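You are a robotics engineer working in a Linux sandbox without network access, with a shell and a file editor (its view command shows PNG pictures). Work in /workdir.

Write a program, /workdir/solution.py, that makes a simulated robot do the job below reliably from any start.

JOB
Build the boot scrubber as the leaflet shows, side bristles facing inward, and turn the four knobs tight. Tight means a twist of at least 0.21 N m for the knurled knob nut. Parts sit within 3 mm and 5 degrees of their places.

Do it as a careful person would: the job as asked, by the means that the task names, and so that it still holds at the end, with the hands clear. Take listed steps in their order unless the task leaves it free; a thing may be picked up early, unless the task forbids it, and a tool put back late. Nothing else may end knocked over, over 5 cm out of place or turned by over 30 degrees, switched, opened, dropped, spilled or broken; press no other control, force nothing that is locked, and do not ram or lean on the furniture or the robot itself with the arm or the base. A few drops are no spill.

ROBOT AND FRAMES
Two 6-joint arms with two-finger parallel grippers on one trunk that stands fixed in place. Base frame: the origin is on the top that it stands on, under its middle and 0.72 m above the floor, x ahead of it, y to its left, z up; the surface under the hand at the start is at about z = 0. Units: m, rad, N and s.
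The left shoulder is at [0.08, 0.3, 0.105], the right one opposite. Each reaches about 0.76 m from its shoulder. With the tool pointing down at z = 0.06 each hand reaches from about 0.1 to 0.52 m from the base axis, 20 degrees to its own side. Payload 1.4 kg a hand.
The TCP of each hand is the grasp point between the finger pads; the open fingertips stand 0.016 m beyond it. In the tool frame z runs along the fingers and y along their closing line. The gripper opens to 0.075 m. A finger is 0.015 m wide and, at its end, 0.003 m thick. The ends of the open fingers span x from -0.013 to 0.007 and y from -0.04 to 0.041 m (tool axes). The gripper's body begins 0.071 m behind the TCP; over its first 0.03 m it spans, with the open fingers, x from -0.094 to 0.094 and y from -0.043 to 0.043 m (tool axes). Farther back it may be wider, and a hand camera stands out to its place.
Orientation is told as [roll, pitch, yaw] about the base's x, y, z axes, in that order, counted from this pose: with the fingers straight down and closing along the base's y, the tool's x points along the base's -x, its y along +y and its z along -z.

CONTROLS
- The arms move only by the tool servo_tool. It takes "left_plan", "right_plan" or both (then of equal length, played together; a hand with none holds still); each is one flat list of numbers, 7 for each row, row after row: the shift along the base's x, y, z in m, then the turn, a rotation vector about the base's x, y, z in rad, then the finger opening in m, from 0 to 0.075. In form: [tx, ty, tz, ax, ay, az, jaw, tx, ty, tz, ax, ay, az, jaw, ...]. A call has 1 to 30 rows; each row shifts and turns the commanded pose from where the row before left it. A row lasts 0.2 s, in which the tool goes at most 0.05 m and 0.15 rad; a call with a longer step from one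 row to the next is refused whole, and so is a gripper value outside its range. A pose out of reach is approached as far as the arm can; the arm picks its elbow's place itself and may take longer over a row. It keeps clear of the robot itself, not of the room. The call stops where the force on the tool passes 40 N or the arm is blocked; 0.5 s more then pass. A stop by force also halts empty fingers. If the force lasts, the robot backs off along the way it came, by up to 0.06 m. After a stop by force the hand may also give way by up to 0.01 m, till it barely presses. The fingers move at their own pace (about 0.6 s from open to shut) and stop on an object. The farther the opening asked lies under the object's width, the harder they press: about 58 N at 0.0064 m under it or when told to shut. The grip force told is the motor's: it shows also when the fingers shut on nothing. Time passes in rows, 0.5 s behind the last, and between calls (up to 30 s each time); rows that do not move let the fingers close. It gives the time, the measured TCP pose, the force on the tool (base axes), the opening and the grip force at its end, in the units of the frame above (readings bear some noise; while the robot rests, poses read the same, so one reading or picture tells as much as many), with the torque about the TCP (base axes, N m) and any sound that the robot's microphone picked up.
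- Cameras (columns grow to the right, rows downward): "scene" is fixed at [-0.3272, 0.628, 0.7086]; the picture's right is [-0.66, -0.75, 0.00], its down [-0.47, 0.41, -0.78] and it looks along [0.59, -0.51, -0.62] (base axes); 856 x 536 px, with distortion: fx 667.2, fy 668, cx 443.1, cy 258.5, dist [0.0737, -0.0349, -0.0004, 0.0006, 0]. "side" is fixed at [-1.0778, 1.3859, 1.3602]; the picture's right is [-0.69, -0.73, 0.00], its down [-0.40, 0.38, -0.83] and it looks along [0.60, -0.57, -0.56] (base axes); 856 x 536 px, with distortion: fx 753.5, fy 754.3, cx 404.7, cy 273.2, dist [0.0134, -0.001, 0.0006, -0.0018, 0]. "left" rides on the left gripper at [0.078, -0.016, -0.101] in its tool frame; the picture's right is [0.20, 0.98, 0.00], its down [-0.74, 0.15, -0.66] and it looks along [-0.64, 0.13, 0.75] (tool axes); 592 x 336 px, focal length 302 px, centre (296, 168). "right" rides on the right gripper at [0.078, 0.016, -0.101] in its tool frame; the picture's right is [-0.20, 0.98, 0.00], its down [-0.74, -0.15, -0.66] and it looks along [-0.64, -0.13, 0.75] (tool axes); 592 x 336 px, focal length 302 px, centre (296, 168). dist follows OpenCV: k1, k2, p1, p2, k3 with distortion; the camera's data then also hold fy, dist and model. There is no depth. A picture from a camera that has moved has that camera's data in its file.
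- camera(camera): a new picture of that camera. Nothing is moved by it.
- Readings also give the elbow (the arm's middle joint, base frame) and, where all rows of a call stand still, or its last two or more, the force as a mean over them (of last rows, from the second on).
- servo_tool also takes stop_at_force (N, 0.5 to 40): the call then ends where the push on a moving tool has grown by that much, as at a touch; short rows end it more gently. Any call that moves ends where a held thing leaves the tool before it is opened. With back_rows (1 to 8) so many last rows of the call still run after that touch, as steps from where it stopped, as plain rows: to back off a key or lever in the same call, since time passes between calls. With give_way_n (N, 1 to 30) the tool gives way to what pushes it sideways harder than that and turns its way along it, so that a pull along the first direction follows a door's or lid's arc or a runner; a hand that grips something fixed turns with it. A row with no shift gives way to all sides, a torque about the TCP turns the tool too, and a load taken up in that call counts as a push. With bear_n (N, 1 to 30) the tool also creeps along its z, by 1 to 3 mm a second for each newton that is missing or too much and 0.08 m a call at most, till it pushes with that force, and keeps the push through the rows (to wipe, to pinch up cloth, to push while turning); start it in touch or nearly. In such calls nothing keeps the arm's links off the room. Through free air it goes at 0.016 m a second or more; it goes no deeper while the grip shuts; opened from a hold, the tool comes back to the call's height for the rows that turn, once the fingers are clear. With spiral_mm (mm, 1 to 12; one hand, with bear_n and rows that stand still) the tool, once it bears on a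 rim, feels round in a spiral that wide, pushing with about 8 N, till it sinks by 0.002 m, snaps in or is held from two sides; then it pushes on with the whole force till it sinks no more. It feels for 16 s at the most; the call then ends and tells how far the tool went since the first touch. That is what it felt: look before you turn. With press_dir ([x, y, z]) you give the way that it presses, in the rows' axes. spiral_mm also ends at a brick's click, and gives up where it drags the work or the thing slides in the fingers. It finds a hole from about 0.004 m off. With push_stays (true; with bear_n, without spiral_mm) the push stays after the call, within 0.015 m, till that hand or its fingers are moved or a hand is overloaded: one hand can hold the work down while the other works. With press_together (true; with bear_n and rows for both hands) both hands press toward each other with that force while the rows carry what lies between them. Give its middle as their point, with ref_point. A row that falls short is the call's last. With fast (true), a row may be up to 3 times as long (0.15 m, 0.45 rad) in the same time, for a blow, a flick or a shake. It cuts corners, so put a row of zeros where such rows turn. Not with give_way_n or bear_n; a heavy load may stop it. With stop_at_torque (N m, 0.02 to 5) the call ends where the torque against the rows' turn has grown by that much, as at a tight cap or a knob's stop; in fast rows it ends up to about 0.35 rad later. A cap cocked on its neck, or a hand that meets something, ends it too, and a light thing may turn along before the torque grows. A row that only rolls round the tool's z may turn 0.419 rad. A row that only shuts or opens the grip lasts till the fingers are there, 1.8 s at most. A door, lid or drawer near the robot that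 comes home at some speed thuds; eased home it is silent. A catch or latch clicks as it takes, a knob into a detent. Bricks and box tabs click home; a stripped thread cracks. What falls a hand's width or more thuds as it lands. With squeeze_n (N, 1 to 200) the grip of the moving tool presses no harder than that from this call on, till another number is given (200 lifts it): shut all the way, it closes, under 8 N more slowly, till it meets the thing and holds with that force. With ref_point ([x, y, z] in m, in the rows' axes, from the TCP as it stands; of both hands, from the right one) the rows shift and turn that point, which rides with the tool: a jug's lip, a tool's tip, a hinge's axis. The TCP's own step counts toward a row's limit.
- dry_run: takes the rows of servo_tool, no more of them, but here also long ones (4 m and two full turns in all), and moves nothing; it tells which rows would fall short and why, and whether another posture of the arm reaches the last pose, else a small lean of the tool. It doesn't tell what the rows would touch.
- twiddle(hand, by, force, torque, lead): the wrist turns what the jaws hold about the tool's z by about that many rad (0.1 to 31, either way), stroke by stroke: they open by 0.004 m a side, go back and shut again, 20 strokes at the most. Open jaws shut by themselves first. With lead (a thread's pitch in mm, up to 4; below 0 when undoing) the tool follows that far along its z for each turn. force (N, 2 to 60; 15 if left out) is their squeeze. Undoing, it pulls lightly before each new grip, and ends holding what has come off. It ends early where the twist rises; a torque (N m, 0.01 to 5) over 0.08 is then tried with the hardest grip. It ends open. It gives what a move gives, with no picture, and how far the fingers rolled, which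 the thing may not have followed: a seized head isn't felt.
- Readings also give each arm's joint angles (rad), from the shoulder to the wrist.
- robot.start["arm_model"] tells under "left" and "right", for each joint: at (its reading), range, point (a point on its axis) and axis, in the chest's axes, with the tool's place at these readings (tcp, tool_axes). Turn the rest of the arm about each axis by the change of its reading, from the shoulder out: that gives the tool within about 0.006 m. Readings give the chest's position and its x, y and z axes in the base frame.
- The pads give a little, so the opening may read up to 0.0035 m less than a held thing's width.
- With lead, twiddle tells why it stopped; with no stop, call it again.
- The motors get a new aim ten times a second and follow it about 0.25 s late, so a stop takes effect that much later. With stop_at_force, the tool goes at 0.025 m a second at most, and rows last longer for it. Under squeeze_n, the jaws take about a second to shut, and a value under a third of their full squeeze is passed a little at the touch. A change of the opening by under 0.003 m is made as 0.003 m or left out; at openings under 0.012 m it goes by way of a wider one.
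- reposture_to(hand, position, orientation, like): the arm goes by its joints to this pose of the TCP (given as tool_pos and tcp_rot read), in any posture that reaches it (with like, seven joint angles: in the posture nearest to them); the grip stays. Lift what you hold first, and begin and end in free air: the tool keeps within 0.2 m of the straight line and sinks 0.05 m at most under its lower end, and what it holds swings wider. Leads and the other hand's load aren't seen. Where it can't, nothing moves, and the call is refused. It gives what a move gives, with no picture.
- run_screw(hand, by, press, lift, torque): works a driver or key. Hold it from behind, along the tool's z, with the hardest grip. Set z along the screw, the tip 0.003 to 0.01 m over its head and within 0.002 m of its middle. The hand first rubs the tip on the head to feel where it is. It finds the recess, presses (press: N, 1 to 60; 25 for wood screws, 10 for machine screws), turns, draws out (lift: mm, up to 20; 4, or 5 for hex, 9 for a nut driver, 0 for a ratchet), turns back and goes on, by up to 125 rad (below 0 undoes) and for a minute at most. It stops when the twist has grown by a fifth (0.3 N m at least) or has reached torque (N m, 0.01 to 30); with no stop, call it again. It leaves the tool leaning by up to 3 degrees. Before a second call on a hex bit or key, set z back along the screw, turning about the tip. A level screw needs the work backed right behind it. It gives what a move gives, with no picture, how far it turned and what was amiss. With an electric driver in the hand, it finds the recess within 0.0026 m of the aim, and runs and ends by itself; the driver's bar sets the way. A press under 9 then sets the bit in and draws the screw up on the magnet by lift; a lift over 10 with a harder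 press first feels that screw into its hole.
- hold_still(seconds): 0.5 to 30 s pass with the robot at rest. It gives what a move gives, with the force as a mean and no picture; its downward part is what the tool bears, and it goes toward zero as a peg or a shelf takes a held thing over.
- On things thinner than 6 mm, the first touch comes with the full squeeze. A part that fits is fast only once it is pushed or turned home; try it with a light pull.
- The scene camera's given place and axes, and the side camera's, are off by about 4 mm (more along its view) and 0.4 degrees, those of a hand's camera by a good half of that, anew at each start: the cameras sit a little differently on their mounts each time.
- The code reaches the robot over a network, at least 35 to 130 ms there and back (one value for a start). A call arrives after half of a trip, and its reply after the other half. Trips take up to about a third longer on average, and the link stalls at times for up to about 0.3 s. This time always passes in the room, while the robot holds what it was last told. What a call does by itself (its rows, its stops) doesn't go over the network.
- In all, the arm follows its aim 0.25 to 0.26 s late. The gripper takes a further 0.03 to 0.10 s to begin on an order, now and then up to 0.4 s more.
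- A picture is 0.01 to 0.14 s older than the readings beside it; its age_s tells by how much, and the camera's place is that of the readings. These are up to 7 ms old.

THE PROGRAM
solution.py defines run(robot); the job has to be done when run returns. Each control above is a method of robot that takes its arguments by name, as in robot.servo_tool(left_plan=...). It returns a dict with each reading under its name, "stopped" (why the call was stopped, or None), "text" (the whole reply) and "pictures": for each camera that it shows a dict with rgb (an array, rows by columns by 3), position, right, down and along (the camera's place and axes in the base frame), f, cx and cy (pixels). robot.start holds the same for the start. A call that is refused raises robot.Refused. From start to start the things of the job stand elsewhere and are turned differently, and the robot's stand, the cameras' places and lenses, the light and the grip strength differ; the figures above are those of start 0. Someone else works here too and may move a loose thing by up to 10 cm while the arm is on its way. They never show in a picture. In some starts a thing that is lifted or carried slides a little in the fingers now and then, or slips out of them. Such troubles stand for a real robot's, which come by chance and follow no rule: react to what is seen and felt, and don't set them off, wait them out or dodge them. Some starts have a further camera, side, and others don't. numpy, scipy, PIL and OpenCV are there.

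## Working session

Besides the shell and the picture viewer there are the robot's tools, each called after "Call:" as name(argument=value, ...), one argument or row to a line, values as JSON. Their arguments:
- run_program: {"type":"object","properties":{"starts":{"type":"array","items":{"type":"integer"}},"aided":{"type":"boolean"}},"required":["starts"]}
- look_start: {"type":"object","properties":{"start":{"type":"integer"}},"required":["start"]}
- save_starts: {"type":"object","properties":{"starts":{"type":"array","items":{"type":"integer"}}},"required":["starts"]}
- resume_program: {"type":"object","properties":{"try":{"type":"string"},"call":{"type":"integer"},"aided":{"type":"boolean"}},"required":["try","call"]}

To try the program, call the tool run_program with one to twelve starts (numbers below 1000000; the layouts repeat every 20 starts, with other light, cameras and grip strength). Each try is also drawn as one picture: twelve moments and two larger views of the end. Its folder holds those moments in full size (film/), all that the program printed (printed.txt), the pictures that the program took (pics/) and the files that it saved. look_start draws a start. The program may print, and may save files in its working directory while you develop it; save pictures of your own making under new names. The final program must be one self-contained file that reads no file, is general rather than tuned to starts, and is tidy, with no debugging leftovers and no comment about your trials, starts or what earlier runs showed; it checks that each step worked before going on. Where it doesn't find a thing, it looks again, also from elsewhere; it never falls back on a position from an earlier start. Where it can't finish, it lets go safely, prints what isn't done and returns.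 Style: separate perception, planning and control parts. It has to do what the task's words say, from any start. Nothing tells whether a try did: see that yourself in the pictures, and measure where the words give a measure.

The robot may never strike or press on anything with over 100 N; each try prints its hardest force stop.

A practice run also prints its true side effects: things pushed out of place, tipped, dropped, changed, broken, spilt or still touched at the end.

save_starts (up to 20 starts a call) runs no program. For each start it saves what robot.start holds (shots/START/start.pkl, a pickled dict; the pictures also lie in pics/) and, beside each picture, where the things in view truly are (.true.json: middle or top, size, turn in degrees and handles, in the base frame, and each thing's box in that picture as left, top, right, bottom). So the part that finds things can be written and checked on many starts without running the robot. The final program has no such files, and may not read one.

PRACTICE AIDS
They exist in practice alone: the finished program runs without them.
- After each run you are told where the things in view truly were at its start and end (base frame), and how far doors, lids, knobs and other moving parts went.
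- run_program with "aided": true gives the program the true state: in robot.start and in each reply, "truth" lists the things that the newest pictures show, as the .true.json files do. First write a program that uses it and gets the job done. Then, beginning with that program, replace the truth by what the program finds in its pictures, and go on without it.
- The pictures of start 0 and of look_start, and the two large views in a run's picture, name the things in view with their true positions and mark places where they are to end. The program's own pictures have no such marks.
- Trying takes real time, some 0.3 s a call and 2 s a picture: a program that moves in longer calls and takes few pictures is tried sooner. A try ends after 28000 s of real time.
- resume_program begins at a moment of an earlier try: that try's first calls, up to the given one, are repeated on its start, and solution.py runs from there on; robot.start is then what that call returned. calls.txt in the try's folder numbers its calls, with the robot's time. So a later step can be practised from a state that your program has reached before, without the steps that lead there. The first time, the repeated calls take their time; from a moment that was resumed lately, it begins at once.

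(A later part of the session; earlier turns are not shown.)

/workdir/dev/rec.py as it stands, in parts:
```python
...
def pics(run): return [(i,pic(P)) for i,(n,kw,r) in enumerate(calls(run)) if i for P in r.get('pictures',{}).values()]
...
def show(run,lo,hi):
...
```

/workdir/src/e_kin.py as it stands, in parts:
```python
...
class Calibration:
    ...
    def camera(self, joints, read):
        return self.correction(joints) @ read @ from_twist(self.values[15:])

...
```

```bash
cd /workdir; sed -n '/^\[ 436/,/^\[ 472/p' runs/012_start3/notes.txt | cut -c1-200 | head -60; python dev/rec.py 012 352 373 393 417 446 450 457 459 467
```

```text
[ 436  608.6   84] find sleeve 0.58 0.81 sleeve [120.    5.6  11.8] yaw 1 tilt 1
[ 436  608.6   84] skip sleeve 0.56 0.73 sleeve [120.4   4.   12.4] yaw 0 tilt 1
[ 436  608.6   84] PICK right sleeve [120.    5.6  12.1] yaw 1 tilt 0 grasp 7 cost 1.4 0.3
[ 436  608.6   84] travel right [120.1   1.5  89.7] 20
[ 438  614.3   84] confirm sleeve 0.95 36 [-1.1  0.6  0.4] [ 0.3  0.1 -0. ]
[ 440  615.7   85] confirm sleeve 0.87 54 [ 0.4 -0.   0. ] [-0.2 -0.1  0. ]
[ 441  617.3   85] down [ 1.1 -0.3  1.3  0.  -0.2  0.1]
[ 442  618.4   85] shut 18.3 20.0
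[ 444  620.0   85]   load sleeve 0.84 39 [-1.4  0.7 -1.6 -0.1  0.2  0.1]
[ 444  620.0   85] TO True [410.3 -40.7  38. ] 1.1
[ 444  620.0   85] travel right [406.8 -43.3 196. ] 14
[ 446  622.9   85]   load sleeve 0.9 42 [ 0.2 -0.2 -0.2  0.2  0.4 -0.1]
[ 446  622.9   85]    base 0.33 17 [-0.4 -0.9 -0.9 -0.1  0.   0. ]
[ 450  626.3   85]   load sleeve 0.91 36 [-0.3 -0.3  0.4  0.  -0.  -0. ]
[ 450  626.3   85]    base 0.64 74 [ 0.2 -1.8 -1.3 -0.2  0.1 -0.2]
[ 450  626.3   85]   line [[0.3, 0.9, 0.1], [0.3, 0.9, 0.1]] [ 0.  -0.   0.1]
[ 453  628.2   85]   load sleeve 0.89 35 [-0.1 -0.1 -0.6  0.1  0.  -0.1]
[ 453  628.2   85]    base 0.63 73 [ 0.3 -2.  -1.1 -0.2  0.1 -0.2]
[ 453  628.2   85]   line [[-0.7, 0.1, 0.1], [-0.7, 0.1, 0.1]] [-0.  -0.1  0.1]
[ 455  629.2   85]   load sleeve 0.9 35 [ 0.1  0.  -0.1  0.   0.  -0. ]
[ 455  629.2   85]    base 0.62 73 [ 0.3 -1.9 -1.  -0.2  0.1 -0.2]
[ 455  629.2   85]   line [[-0.7, 0.0, 0.0], [-0.7, 0.0, 0.0]] [-0.1 -0.1  0.1]
[ 457  630.2   85]   load sleeve 0.91 40 [ 0.2  0.4  0.6  0.1  0.1 -0.1]
[ 457  630.2   85]    base 0.64 74 [ 0.3 -2.1 -0.9 -0.2  0.1 -0.2]
[ 457  630.2   85]   line [[-0.0, 0.4, -0.3], [-0.0, 0.4, -0.3]] [-0.  -0.2 -0.3]
[ 459  632.0   85]   load sleeve 0.89 35 [-0.1 -0.4 -0.1  0.   0.1 -0. ]
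[ 459  632.0   85]    base 0.68 74 [ 0.7 -2.6 -1.7 -0.2  0.1 -0.3]
[ 459  632.0   85] peck sleeve [0 0] seen 2.6 felt [3.5] at [3.  2.7]
[ 461  633.8   85]   load sleeve 0.94 37 [-0.3 -1.  -0.2  0.  -0.2 -0. ]
[ 461  633.8   85]    base 0.62 71 [ 0.2 -2.1 -1.1 -0.2  0.1 -0.2]
[ 461  633.8   85]   line [[-0.3, 0.1, 3.7], [-0.3, 0.1, 3.7]] [ 0.2 -0.3  0.2]
[ 465  636.5   85]   load sleeve 0.9 35 [ 0.1  1.   0.2 -0.1 -0.   0.1]
[ 465  636.5   85]    base 0.62 73 [-0.4 -1.4 -1.3 -0.2  0.1 -0.1]
[ 465  636.5   85]   line [[-0.1, -0.3, -0.1], [-0.1, -0.3, -0.1]] [-0.1  0.1 -0.1]
[ 467  638.4   85]   load sleeve 0.9 35 [ 0.   0.2  0.2 -0.  -0.   0. ]
[ 467  638.4   85]    base 0.61 58 [-0.3 -1.6 -1.5 -0.2  0.  -0.1]
[ 467  638.4   85] peck sleeve [0 0] seen 8.4 felt [8.3] at [3.1 3. ]
[ 468  641.0   85] seat [-5.7  1.5  0.4 -0.2 -1.   0.4]
[ 472  645.2   86]    base 0.46 61 [ 0.2 -2.9 -2.1 -0.2  0.1 -0.2]
[352, 373, 393, 417, 446, 450, 457, 459, 467]
```

View /workdir/v/a.png

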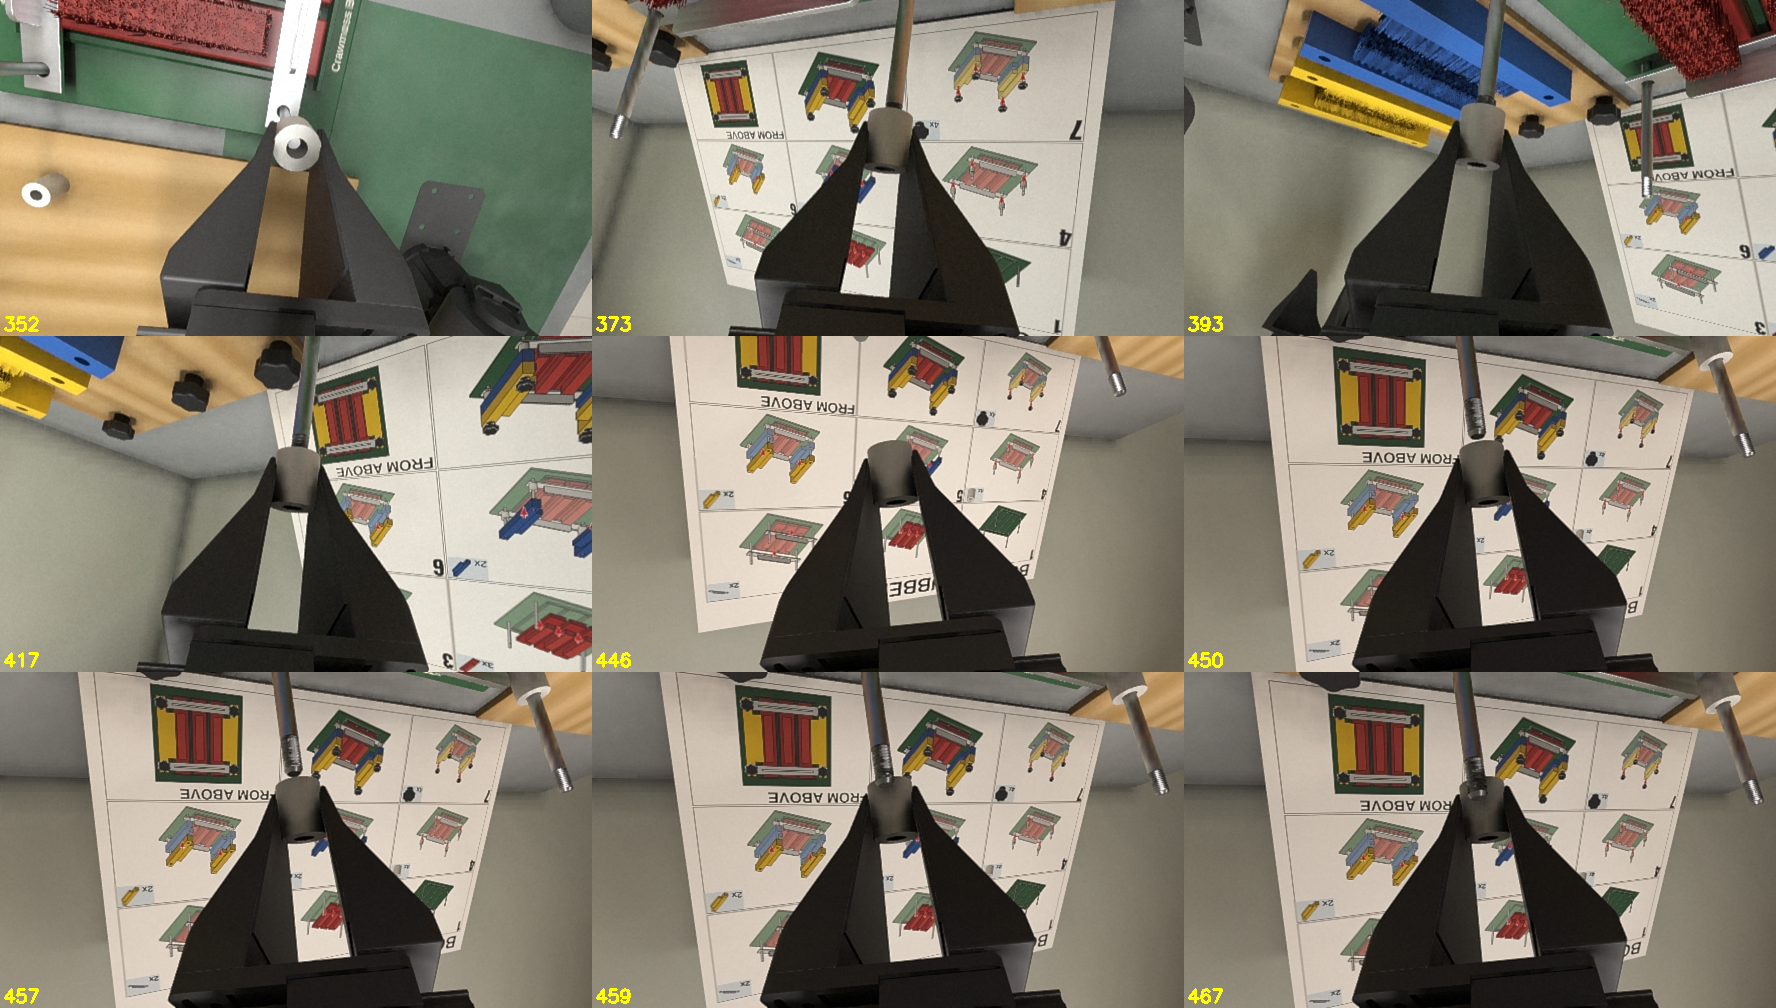

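```bash
cd /workdir; cp solution.py /tmp/dev_solution.py; cat > solution.py <<'E'
def run(robot):
    r = robot.camera(camera="scene")
    for t in r.get("truth", []):
        if any(k in t["name"] for k in ("base", "sole", "bar", "sleeve")): print(t)
E
sed -n '395,402p;420,424p' runs/012_start3/calls.txt | cut -c1-150
```

```text
395 543.2 s servo_tool
396 544.4 s servo_tool
397 544.5 s camera
398 546.4 s servo_tool
399 548.1 s servo_tool
400 553.1 s servo_tool
401 553.2 s camera
402 554.5 s servo_tool
420 579.0 s servo_tool
421 581.0 s servo_tool
422 582.0 s servo_tool
423 583.7 s servo_tool
424 588.6 s servo_tool
```

Call:
resume_program(
  try="012_start3",
  call=399,
  aided=true,
)

```text
start 3: the program ran to its end; ended at 548 s after 1 calls; force stops 0; side effects: none; picture: runs/013_start3/film.png
truly, at the start (base frame, m): scrubber base middle [0.325, 0.058, 0.064], turned -90.0 degrees; red sole brush middle [0.28, 0.233, 0.029], turned -90.0 degrees; red sole brush middle [0.28, 0.301, 0.029], turned -90.0 degrees; red sole brush middle [0.28, 0.369, 0.029], turned -90.0 degrees; scraper bar middle [0.28, 0.434, 0.023], turned 0.0 degrees; scraper bar middle [0.28, 0.49, 0.023], turned 0.0 degrees; spacer sleeve middle [0.411, 0.313, 0.021], turned 9.0 degrees; spacer sleeve middle [0.462, 0.486, 0.021], turned -3.0 degrees; spacer sleeve middle [0.485, 0.338, 0.021], turned 168.0 degrees; spacer sleeve middle [0.416, 0.253, 0.021], turned -20.0 degrees; blue side brush middle [0.28, -0.124, 0.025], turned -90.0 degrees; blue side brush middle [0.28, -0.204, 0.025], turned 90.0 degrees; yellow side brush middle [0.28, -0.284, 0.025], turned -90.0 degrees; yellow side brush middle [0.28, -0.364, 0.025], turned 90.0 degrees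; knurled knob nut middle [0.452, -0.104, 0.022], turned 147.0 degrees; knurled knob nut middle [0.445, -0.202, 0.022], turned -90.0 degrees
truly, at the end (base frame, m): scrubber base middle [0.325, 0.058, 0.064], turned -90.0 degrees; red sole brush middle [0.326, 0.108, 0.03], turned -90.0 degrees; red sole brush middle [0.325, 0.057, 0.03], turned -90.0 degrees; red sole brush middle [0.326, 0.008, 0.03], turned -90.0 degrees; scraper bar middle [0.41, 0.059, 0.04], turned -90.0 degrees; scraper bar middle [0.24, 0.057, 0.04], turned -90.0 degrees; spacer sleeve middle [0.24, 0.157, 0.042], turned -5.0 degrees; spacer sleeve middle [0.462, 0.486, 0.021], turned -3.0 degrees; spacer sleeve middle [0.24, -0.042, 0.042], turned 174.0 degrees; spacer sleeve middle [0.41, 0.158, 0.042], turned 49.0 degrees; blue side brush middle [0.28, -0.124, 0.025], turned -90.0 degrees; blue side brush middle [0.28, -0.204, 0.025], turned 90.0 degrees; yellow side brush middle [0.28, -0.284, 0.025], turned -90.0 degrees; yellow side brush middle [0.28, -0.364, 0.025], turned 90.0 degrees; knurled knob nut middle [0.452, -0.104, 0.022], turned 147.0 degrees; knurled knob nut middle [0.445, -0.202, 0.022], turned -90.0 degrees
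{'name': 'scrubber base', 'centre': [0.325, 0.058, 0.064], 'size': [0.25, 0.26, 0.128], 'yaw': -90.0, 'tilt': 0, 'foot_top_z': [0.0, 0.129]}
{'name': 'red sole brush', 'centre': [0.326, 0.108, 0.03], 'size': [0.04, 0.21, 0.04], 'yaw': -90.0, 'tilt': 0, 'foot_top_z': [0.01, 0.05]}
{'name': 'red sole brush', 'centre': [0.325, 0.057, 0.03], 'size': [0.04, 0.21, 0.04], 'yaw': -90.0, 'tilt': 0, 'foot_top_z': [0.01, 0.05]}
{'name': 'red sole brush', 'centre': [0.326, 0.008, 0.03], 'size': [0.04, 0.21, 0.04], 'yaw': -90.0, 'tilt': 0, 'foot_top_z': [0.01, 0.05]}
{'name': 'scraper bar', 'centre': [0.41, 0.059, 0.04], 'size': [0.228, 0.024, 0.028], 'yaw': -90.0, 'tilt': 0, 'foot_top_z': [0.026, 0.054]}
{'name': 'scraper bar', 'centre': [0.24, 0.057, 0.04], 'size': [0.228, 0.024, 0.028], 'yaw': -90.0, 'tilt': 0, 'foot_top_z': [0.026, 0.054]}
{'name': 'spacer sleeve', 'centre': [0.24, 0.157, 0.042], 'size': [0.02, 0.02, 0.024], 'yaw': -5.0, 'tilt': 0, 'foot_top_z': [0.03, 0.054]}
{'name': 'spacer sleeve', 'centre': [0.462, 0.486, 0.021], 'size': [0.02, 0.02, 0.024], 'yaw': -3.0, 'tilt': 0, 'foot_top_z': [0.009, 0.033]}
{'name': 'spacer sleeve', 'centre': [0.24, -0.042, 0.042], 'size': [0.02, 0.02, 0.024], 'yaw': 174.0, 'tilt': 0, 'foot_top_z': [0.03, 0.054]}
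{'name': 'spacer sleeve', 'centre': [0.41, 0.158, 0.042], 'size': [0.02, 0.02, 0.024], 'yaw': 49.0, 'tilt': 0, 'foot_top_z': [0.03, 0.054]}
```

Call:
resume_program(
  try="012_start3",
  call=436,
  aided=true,
)

```text
start 3: the program ran to its end; ended at 609 s after 1 calls; force stops 0; side effects: none; picture: runs/014_start3/film.png
truly, at the start (base frame, m): scrubber base middle [0.325, 0.058, 0.064], turned -90.0 degrees; red sole brush middle [0.28, 0.233, 0.029], turned -90.0 degrees; red sole brush middle [0.28, 0.301, 0.029], turned -90.0 degrees; red sole brush middle [0.28, 0.369, 0.029], turned -90.0 degrees; scraper bar middle [0.28, 0.434, 0.023], turned 0.0 degrees; scraper bar middle [0.28, 0.49, 0.023], turned 0.0 degrees; spacer sleeve middle [0.411, 0.313, 0.021], turned 9.0 degrees; spacer sleeve middle [0.462, 0.486, 0.021], turned -3.0 degrees; spacer sleeve middle [0.485, 0.338, 0.021], turned 168.0 degrees; spacer sleeve middle [0.416, 0.253, 0.021], turned -20.0 degrees; blue side brush middle [0.28, -0.124, 0.025], turned -90.0 degrees; blue side brush middle [0.28, -0.204, 0.025], turned 90.0 degrees; yellow side brush middle [0.28, -0.284, 0.025], turned -90.0 degrees; yellow side brush middle [0.28, -0.364, 0.025], turned 90.0 degrees; knurled knob nut middle [0.452, -0.104, 0.022], turned 147.0 degrees; knurled knob nut middle [0.445, -0.202, 0.022], turned -90.0 degrees
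truly, at the end (base frame, m): scrubber base middle [0.32, 0.055, 0.064], turned -92.0 degrees; red sole brush middle [0.323, 0.105, 0.03], turned -92.0 degrees; red sole brush middle [0.321, 0.054, 0.03], turned -92.0 degrees; red sole brush middle [0.318, 0.004, 0.03], turned -92.0 degrees; scraper bar middle [0.405, 0.052, 0.04], turned -92.0 degrees; scraper bar middle [0.235, 0.057, 0.04], turned -93.0 degrees; spacer sleeve middle [0.239, 0.157, 0.042], turned -8.0 degrees; spacer sleeve middle [0.12, 0.004, 0.012], turned -116.0 degrees; spacer sleeve middle [0.231, -0.042, 0.042], turned 172.0 degrees; spacer sleeve middle [0.409, 0.151, 0.042], turned 47.0 degrees; blue side brush middle [0.28, -0.124, 0.025], turned -90.0 degrees; blue side brush middle [0.28, -0.204, 0.025], turned 90.0 degrees; yellow side brush middle [0.28, -0.284, 0.025], turned -90.0 degrees; yellow side brush middle [0.28, -0.364, 0.025], turned 90.0 degrees; knurled knob nut middle [0.452, -0.104, 0.022], turned 147.0 degrees; knurled knob nut middle [0.445, -0.202, 0.022], turned -90.0 degrees
{'name': 'scrubber base', 'centre': [0.32, 0.055, 0.064], 'size': [0.25, 0.26, 0.128], 'yaw': -92.0, 'tilt': 0, 'foot_top_z': [0.0, 0.129]}
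{'name': 'red sole brush', 'centre': [0.323, 0.105, 0.03], 'size': [0.04, 0.21, 0.04], 'yaw': -92.0, 'tilt': 0, 'foot_top_z': [0.01, 0.05]}
{'name': 'red sole brush', 'centre': [0.321, 0.054, 0.03], 'size': [0.04, 0.21, 0.04], 'yaw': -92.0, 'tilt': 0, 'foot_top_z': [0.01, 0.05]}
{'name': 'red sole brush', 'centre': [0.318, 0.004, 0.03], 'size': [0.04, 0.21, 0.04], 'yaw': -92.0, 'tilt': 0, 'foot_top_z': [0.01, 0.05]}
{'name': 'scraper bar', 'centre': [0.405, 0.052, 0.04], 'size': [0.228, 0.024, 0.028], 'yaw': -92.0, 'tilt': 0, 'foot_top_z': [0.026, 0.054]}
{'name': 'scraper bar', 'centre': [0.235, 0.057, 0.04], 'size': [0.228, 0.024, 0.028], 'yaw': -93.0, 'tilt': 0, 'foot_top_z': [0.026, 0.054]}
{'name': 'spacer sleeve', 'centre': [0.239, 0.157, 0.042], 'size': [0.02, 0.02, 0.024], 'yaw': -8.0, 'tilt': 0, 'foot_top_z': [0.03, 0.054]}
{'name': 'spacer sleeve', 'centre': [0.12, 0.004, 0.012], 'size': [0.02, 0.02, 0.024], 'yaw': -116.0, 'tilt': 0, 'foot_top_z': [0.0, 0.024]}
{'name': 'spacer sleeve', 'centre': [0.231, -0.042, 0.042], 'size': [0.02, 0.02, 0.024], 'yaw': 172.0, 'tilt': 0, 'foot_top_z': [0.03, 0.054]}
{'name': 'spacer sleeve', 'centre': [0.409, 0.151, 0.042], 'size': [0.02, 0.02, 0.024], 'yaw': 47.0, 'tilt': 0, 'foot_top_z': [0.03, 0.054]}
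```

```bash
cd /workdir/dev; python -c "
import rec
from core import *
np.set_printoptions(precision=1)
rec.show('012',414,424); rec.show('012',290,297)" | cut -c1-250
```

```text
414 l 1 [-0.9 -0.   0.6] [-0.2  0.1  0.1] 0.0  -> [408.6 -36.1 148.7] [ -1.3 -35.6 -43.6] [3.7, -3.3, 1.6] [0.05, 0.03, -0.03] 0.0183 567.6 
415 camera {'camera': 'left'}
416 l 5 [ -0.5  -0.1 -13.1] [ 0.   0.  -0.2] 0.0  -> [408.  -36.9 140.3] [ -1.1 -36.3 -44.2] [-0.1, 0.0, -0.8] [0.0, -0.03, 0.01] 0.0183 569.4 
417 camera {'camera': 'left'}
418 l 9 [ -1.   -0.6 -80.6] [ 0.   0.2 -0. ] 0.0  -> [408.5 -38.1  64.5] [ -1.1 -37.  -44.1] [0.9, -0.5, 1.7] [0.02, 0.07, 0.01] 0.0183 572.0 
419 l 6 [ 2.  -0.7 69.4] [-1.  -1.3 -0.1] 0.0  -> [408.7 -37.2 125.4] [ -1.1 -37.2 -44.1] [0.1, 0.8, -1.4] [-0.06, -0.02, 0.03] 0.0183 573.8 
420 l 11 [-286.2   43.6  -44.6] [ 10.2   4.6 -44.9] 0.0  -> [122.2   5.5  84.5] [ -1.  -27.1 -89. ] [1.4, 0.5, 1.5] [0.03, -0.05, 0.01] 0.0183 579.0 
421 l 7 [ -0.7   0.6 -60.9] [ 0.4  0.2 -0.2] 0.0  -> [122.2   6.8  22.4] [ -1.3 -26.7 -89.4] [-0.3, -0.4, 1.0] [0.04, -0.04, 0.0] 0.0183 581.0 
422 l 1 [0. 0. 0.] [0. 0. 0.] 0.0278  -> [122.5   6.5  22.1] [ -1.2 -26.9 -89.5] [0.3, 0.5, 1.4] [0.03, 0.0, 0.0] 0.0282 582.0 
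423 l 5 [ 1.8  0.2 59.8] [-0.3 -0.  -0.3] 0.0278  -> [121.7   7.7  78.6] [ -1.5 -26.4 -89.3] [-0.7, 1.1, -1.1] [-0.04, -0.02, 0.0] 0.0282 583.7 
424 l 21 [60.9 32.5 75.3] [ 10.3  64.1 120.7] 0.075  -> [183.6  40.7 158.7] [-7.7 24.9 41.8] [-0.1, 0.7, 2.0] [0.04, -0.05, -0.01] 0.0747 588.6 
290 camera {'camera': 'left'}
291 l 6 [ -0.6  -0.1 -14.3] [0.2 0.1 0. ] 0.0  -> [411.4  91.9 140.4] [ -2.  -32.1 -88.7] [1.4, -0.1, -0.2] [0.05, 0.03, 0.0] 0.0033 398.5 
292 camera {'camera': 'left'}
293 l 8 [ -0.6  -0.5 -73.3] [-0.3 -0.  -0. ] 0.0  -> [410.2  89.4 131. ] [  3.7 -36.9 -91.5] [-5.1, 7.1, 22.3] [0.25, 0.17, -0.26] 0.0033 400.9 
294 l 8 [ -3.7  -1.4 120.8] [-4.6 -4.2  0.6] 0.0  -> [405.8  89.9 187. ] [  3.  -36.9 -90.8] [-0.1, 1.1, -2.2] [-0.05, 0.0, 0.0] 0.0033 403.2 
295 l 12 [-283.7  -54.8 -102.9] [ 5.1  3.5 -0.6] 0.0  -> [120.9  35.6  85.1] [  0.  -31.3 -90. ] [0.5, 0.5, -0.3] [0.11, 0.02, -0.05] 0.0033 406.5 
296 l 7 [  0.3  -0.3 -58.1] [-0.3  0.6  0.1] 0.0  -> [125.   29.7  34.8] [ -0.5 -33.2 -89.3] [-0.1, 0.2, 1.4] [-0.06, 0.02, -0.01] 0.0033 408.6 
297 l 1 [0. 0. 0.] [0. 0. 0.] 0.0128  -> [124.8  30.6  33.4] [ -0.6 -33.2 -89.4] [-0.4, 0.1, 0.7] [0.02, 0.01, 0.01] 0.0135 409.6 
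```

```bash
cd /workdir; cat > solution.py <<'E'
def run(robot):
    robot.camera(camera="left")
    robot.camera(camera="side") if 0 else None
    r = robot.camera(camera="scene")
    for t in r.get("truth", []):
        if any(k in t["name"] for k in ("base", "bar")): print(t)
E
```

```text
(no output)
```

Call:
resume_program(
  try="012_start3",
  call=293,
  aided=true,
)

```text
start 3: the program ran to its end; ended at 401 s after 2 calls; force stops 0; side effects: bs bar0 is still touched; picture: runs/015_start3/film.png
truly, at the start (base frame, m): scrubber base middle [0.325, 0.058, 0.064], turned -90.0 degrees; red sole brush middle [0.28, 0.233, 0.029], turned -90.0 degrees; red sole brush middle [0.28, 0.301, 0.029], turned -90.0 degrees; red sole brush middle [0.28, 0.369, 0.029], turned -90.0 degrees; scraper bar middle [0.28, 0.434, 0.023], turned 0.0 degrees; scraper bar middle [0.28, 0.49, 0.023], turned 0.0 degrees; spacer sleeve middle [0.411, 0.313, 0.021], turned 9.0 degrees; spacer sleeve middle [0.462, 0.486, 0.021], turned -3.0 degrees; spacer sleeve middle [0.485, 0.338, 0.021], turned 168.0 degrees; spacer sleeve middle [0.416, 0.253, 0.021], turned -20.0 degrees; blue side brush middle [0.28, -0.124, 0.025], turned -90.0 degrees; blue side brush middle [0.28, -0.204, 0.025], turned 90.0 degrees; yellow side brush middle [0.28, -0.284, 0.025], turned -90.0 degrees; yellow side brush middle [0.28, -0.364, 0.025], turned 90.0 degrees; knurled knob nut middle [0.452, -0.104, 0.022], turned 147.0 degrees; knurled knob nut middle [0.445, -0.202, 0.022], turned -90.0 degrees
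truly, at the end (base frame, m): scrubber base middle [0.325, 0.058, 0.064], turned -90.0 degrees; red sole brush middle [0.326, 0.108, 0.03], turned -90.0 degrees; red sole brush middle [0.325, 0.057, 0.03], turned -90.0 degrees; red sole brush middle [0.326, 0.008, 0.03], turned -90.0 degrees; scraper bar middle [0.41, 0.057, 0.127], turned -90.0 degrees; scraper bar middle [0.24, 0.057, 0.04], turned -90.0 degrees; spacer sleeve middle [0.411, 0.313, 0.021], turned 9.0 degrees; spacer sleeve middle [0.462, 0.486, 0.021], turned -3.0 degrees; spacer sleeve middle [0.485, 0.338, 0.021], turned 168.0 degrees; spacer sleeve middle [0.416, 0.253, 0.021], turned -20.0 degrees; blue side brush middle [0.28, -0.124, 0.025], turned -90.0 degrees; blue side brush middle [0.28, -0.204, 0.025], turned 90.0 degrees; yellow side brush middle [0.28, -0.284, 0.025], turned -90.0 degrees; yellow side brush middle [0.28, -0.364, 0.025], turned 90.0 degrees; knurled knob nut middle [0.452, -0.104, 0.022], turned 147.0 degrees; knurled knob nut middle [0.445, -0.202, 0.022], turned -90.0 degrees
{'name': 'scrubber base', 'centre': [0.325, 0.058, 0.064], 'size': [0.25, 0.26, 0.128], 'yaw': -90.0, 'tilt': 0, 'foot_top_z': [0.0, 0.129]}
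{'name': 'scraper bar', 'centre': [0.41, 0.057, 0.127], 'size': [0.228, 0.024, 0.028], 'yaw': -90.0, 'tilt': 4, 'foot_top_z': [0.112, 0.142]}
{'name': 'scraper bar', 'centre': [0.24, 0.057, 0.04], 'size': [0.228, 0.024, 0.028], 'yaw': -90.0, 'tilt': 0, 'foot_top_z': [0.026, 0.054]}
```

```bash
cd /workdir; ls runs/015_start3/pics | tail -4; python - <<'E'
import cv2,glob,numpy as np
fs=sorted(glob.glob('/workdir/runs/015_start3/pics/*.png'))
l=[f for f in fs if 'left' in f][-1]; s=[f for f in fs if 'scene' in f][-1]
a=cv2.resize(cv2.imread(l),None,fx=1.5,fy=1.5); b=cv2.resize(cv2.imread(s)[60:330,250:650],None,fx=504/270,fy=504/270,interpolation=cv2.INTER_CUBIC)
cv2.imwrite('/workdir/v/a.png',np.hstack([a,b[:504]]))
E
```

```text
327_left.json
327_left.png
328_scene.json
328_scene.png
```

View /workdir/v/a.png

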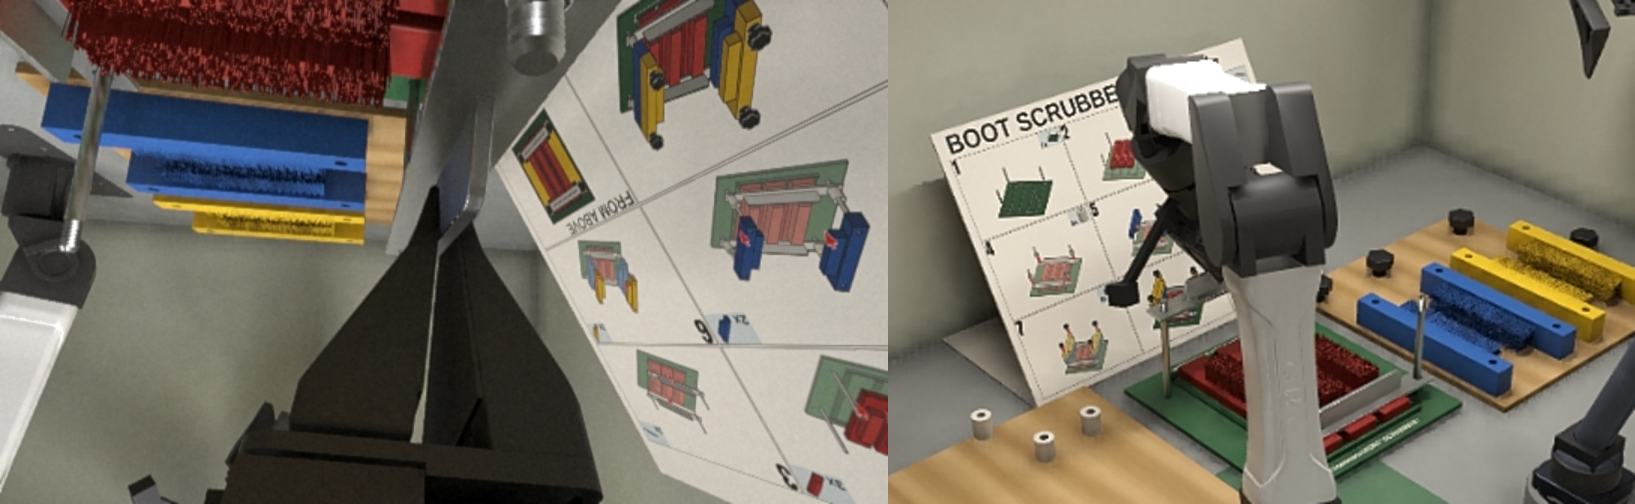

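```bash
cd /workdir/dev; python - <<'E'
import rec
from core import *
P=dict(rec.pics('012'))
a=cv2.resize(P[457]['rgb'][0:130,250:340,::-1],None,fx=6,fy=6,interpolation=cv2.INTER_CUBIC)
b=cv2.resize(P[457]['rgb'][0:130,500:590,::-1],None,fx=6,fy=6,interpolation=cv2.INTER_CUBIC)
c=cv2.resize(P[292]['rgb'][0:130,290:420,::-1],None,fx=6,fy=6,interpolation=cv2.INTER_CUBIC)
cv2.imwrite('/workdir/v/a.png',np.hstack([a,b,c]))
E
```

```text
(no output)
```

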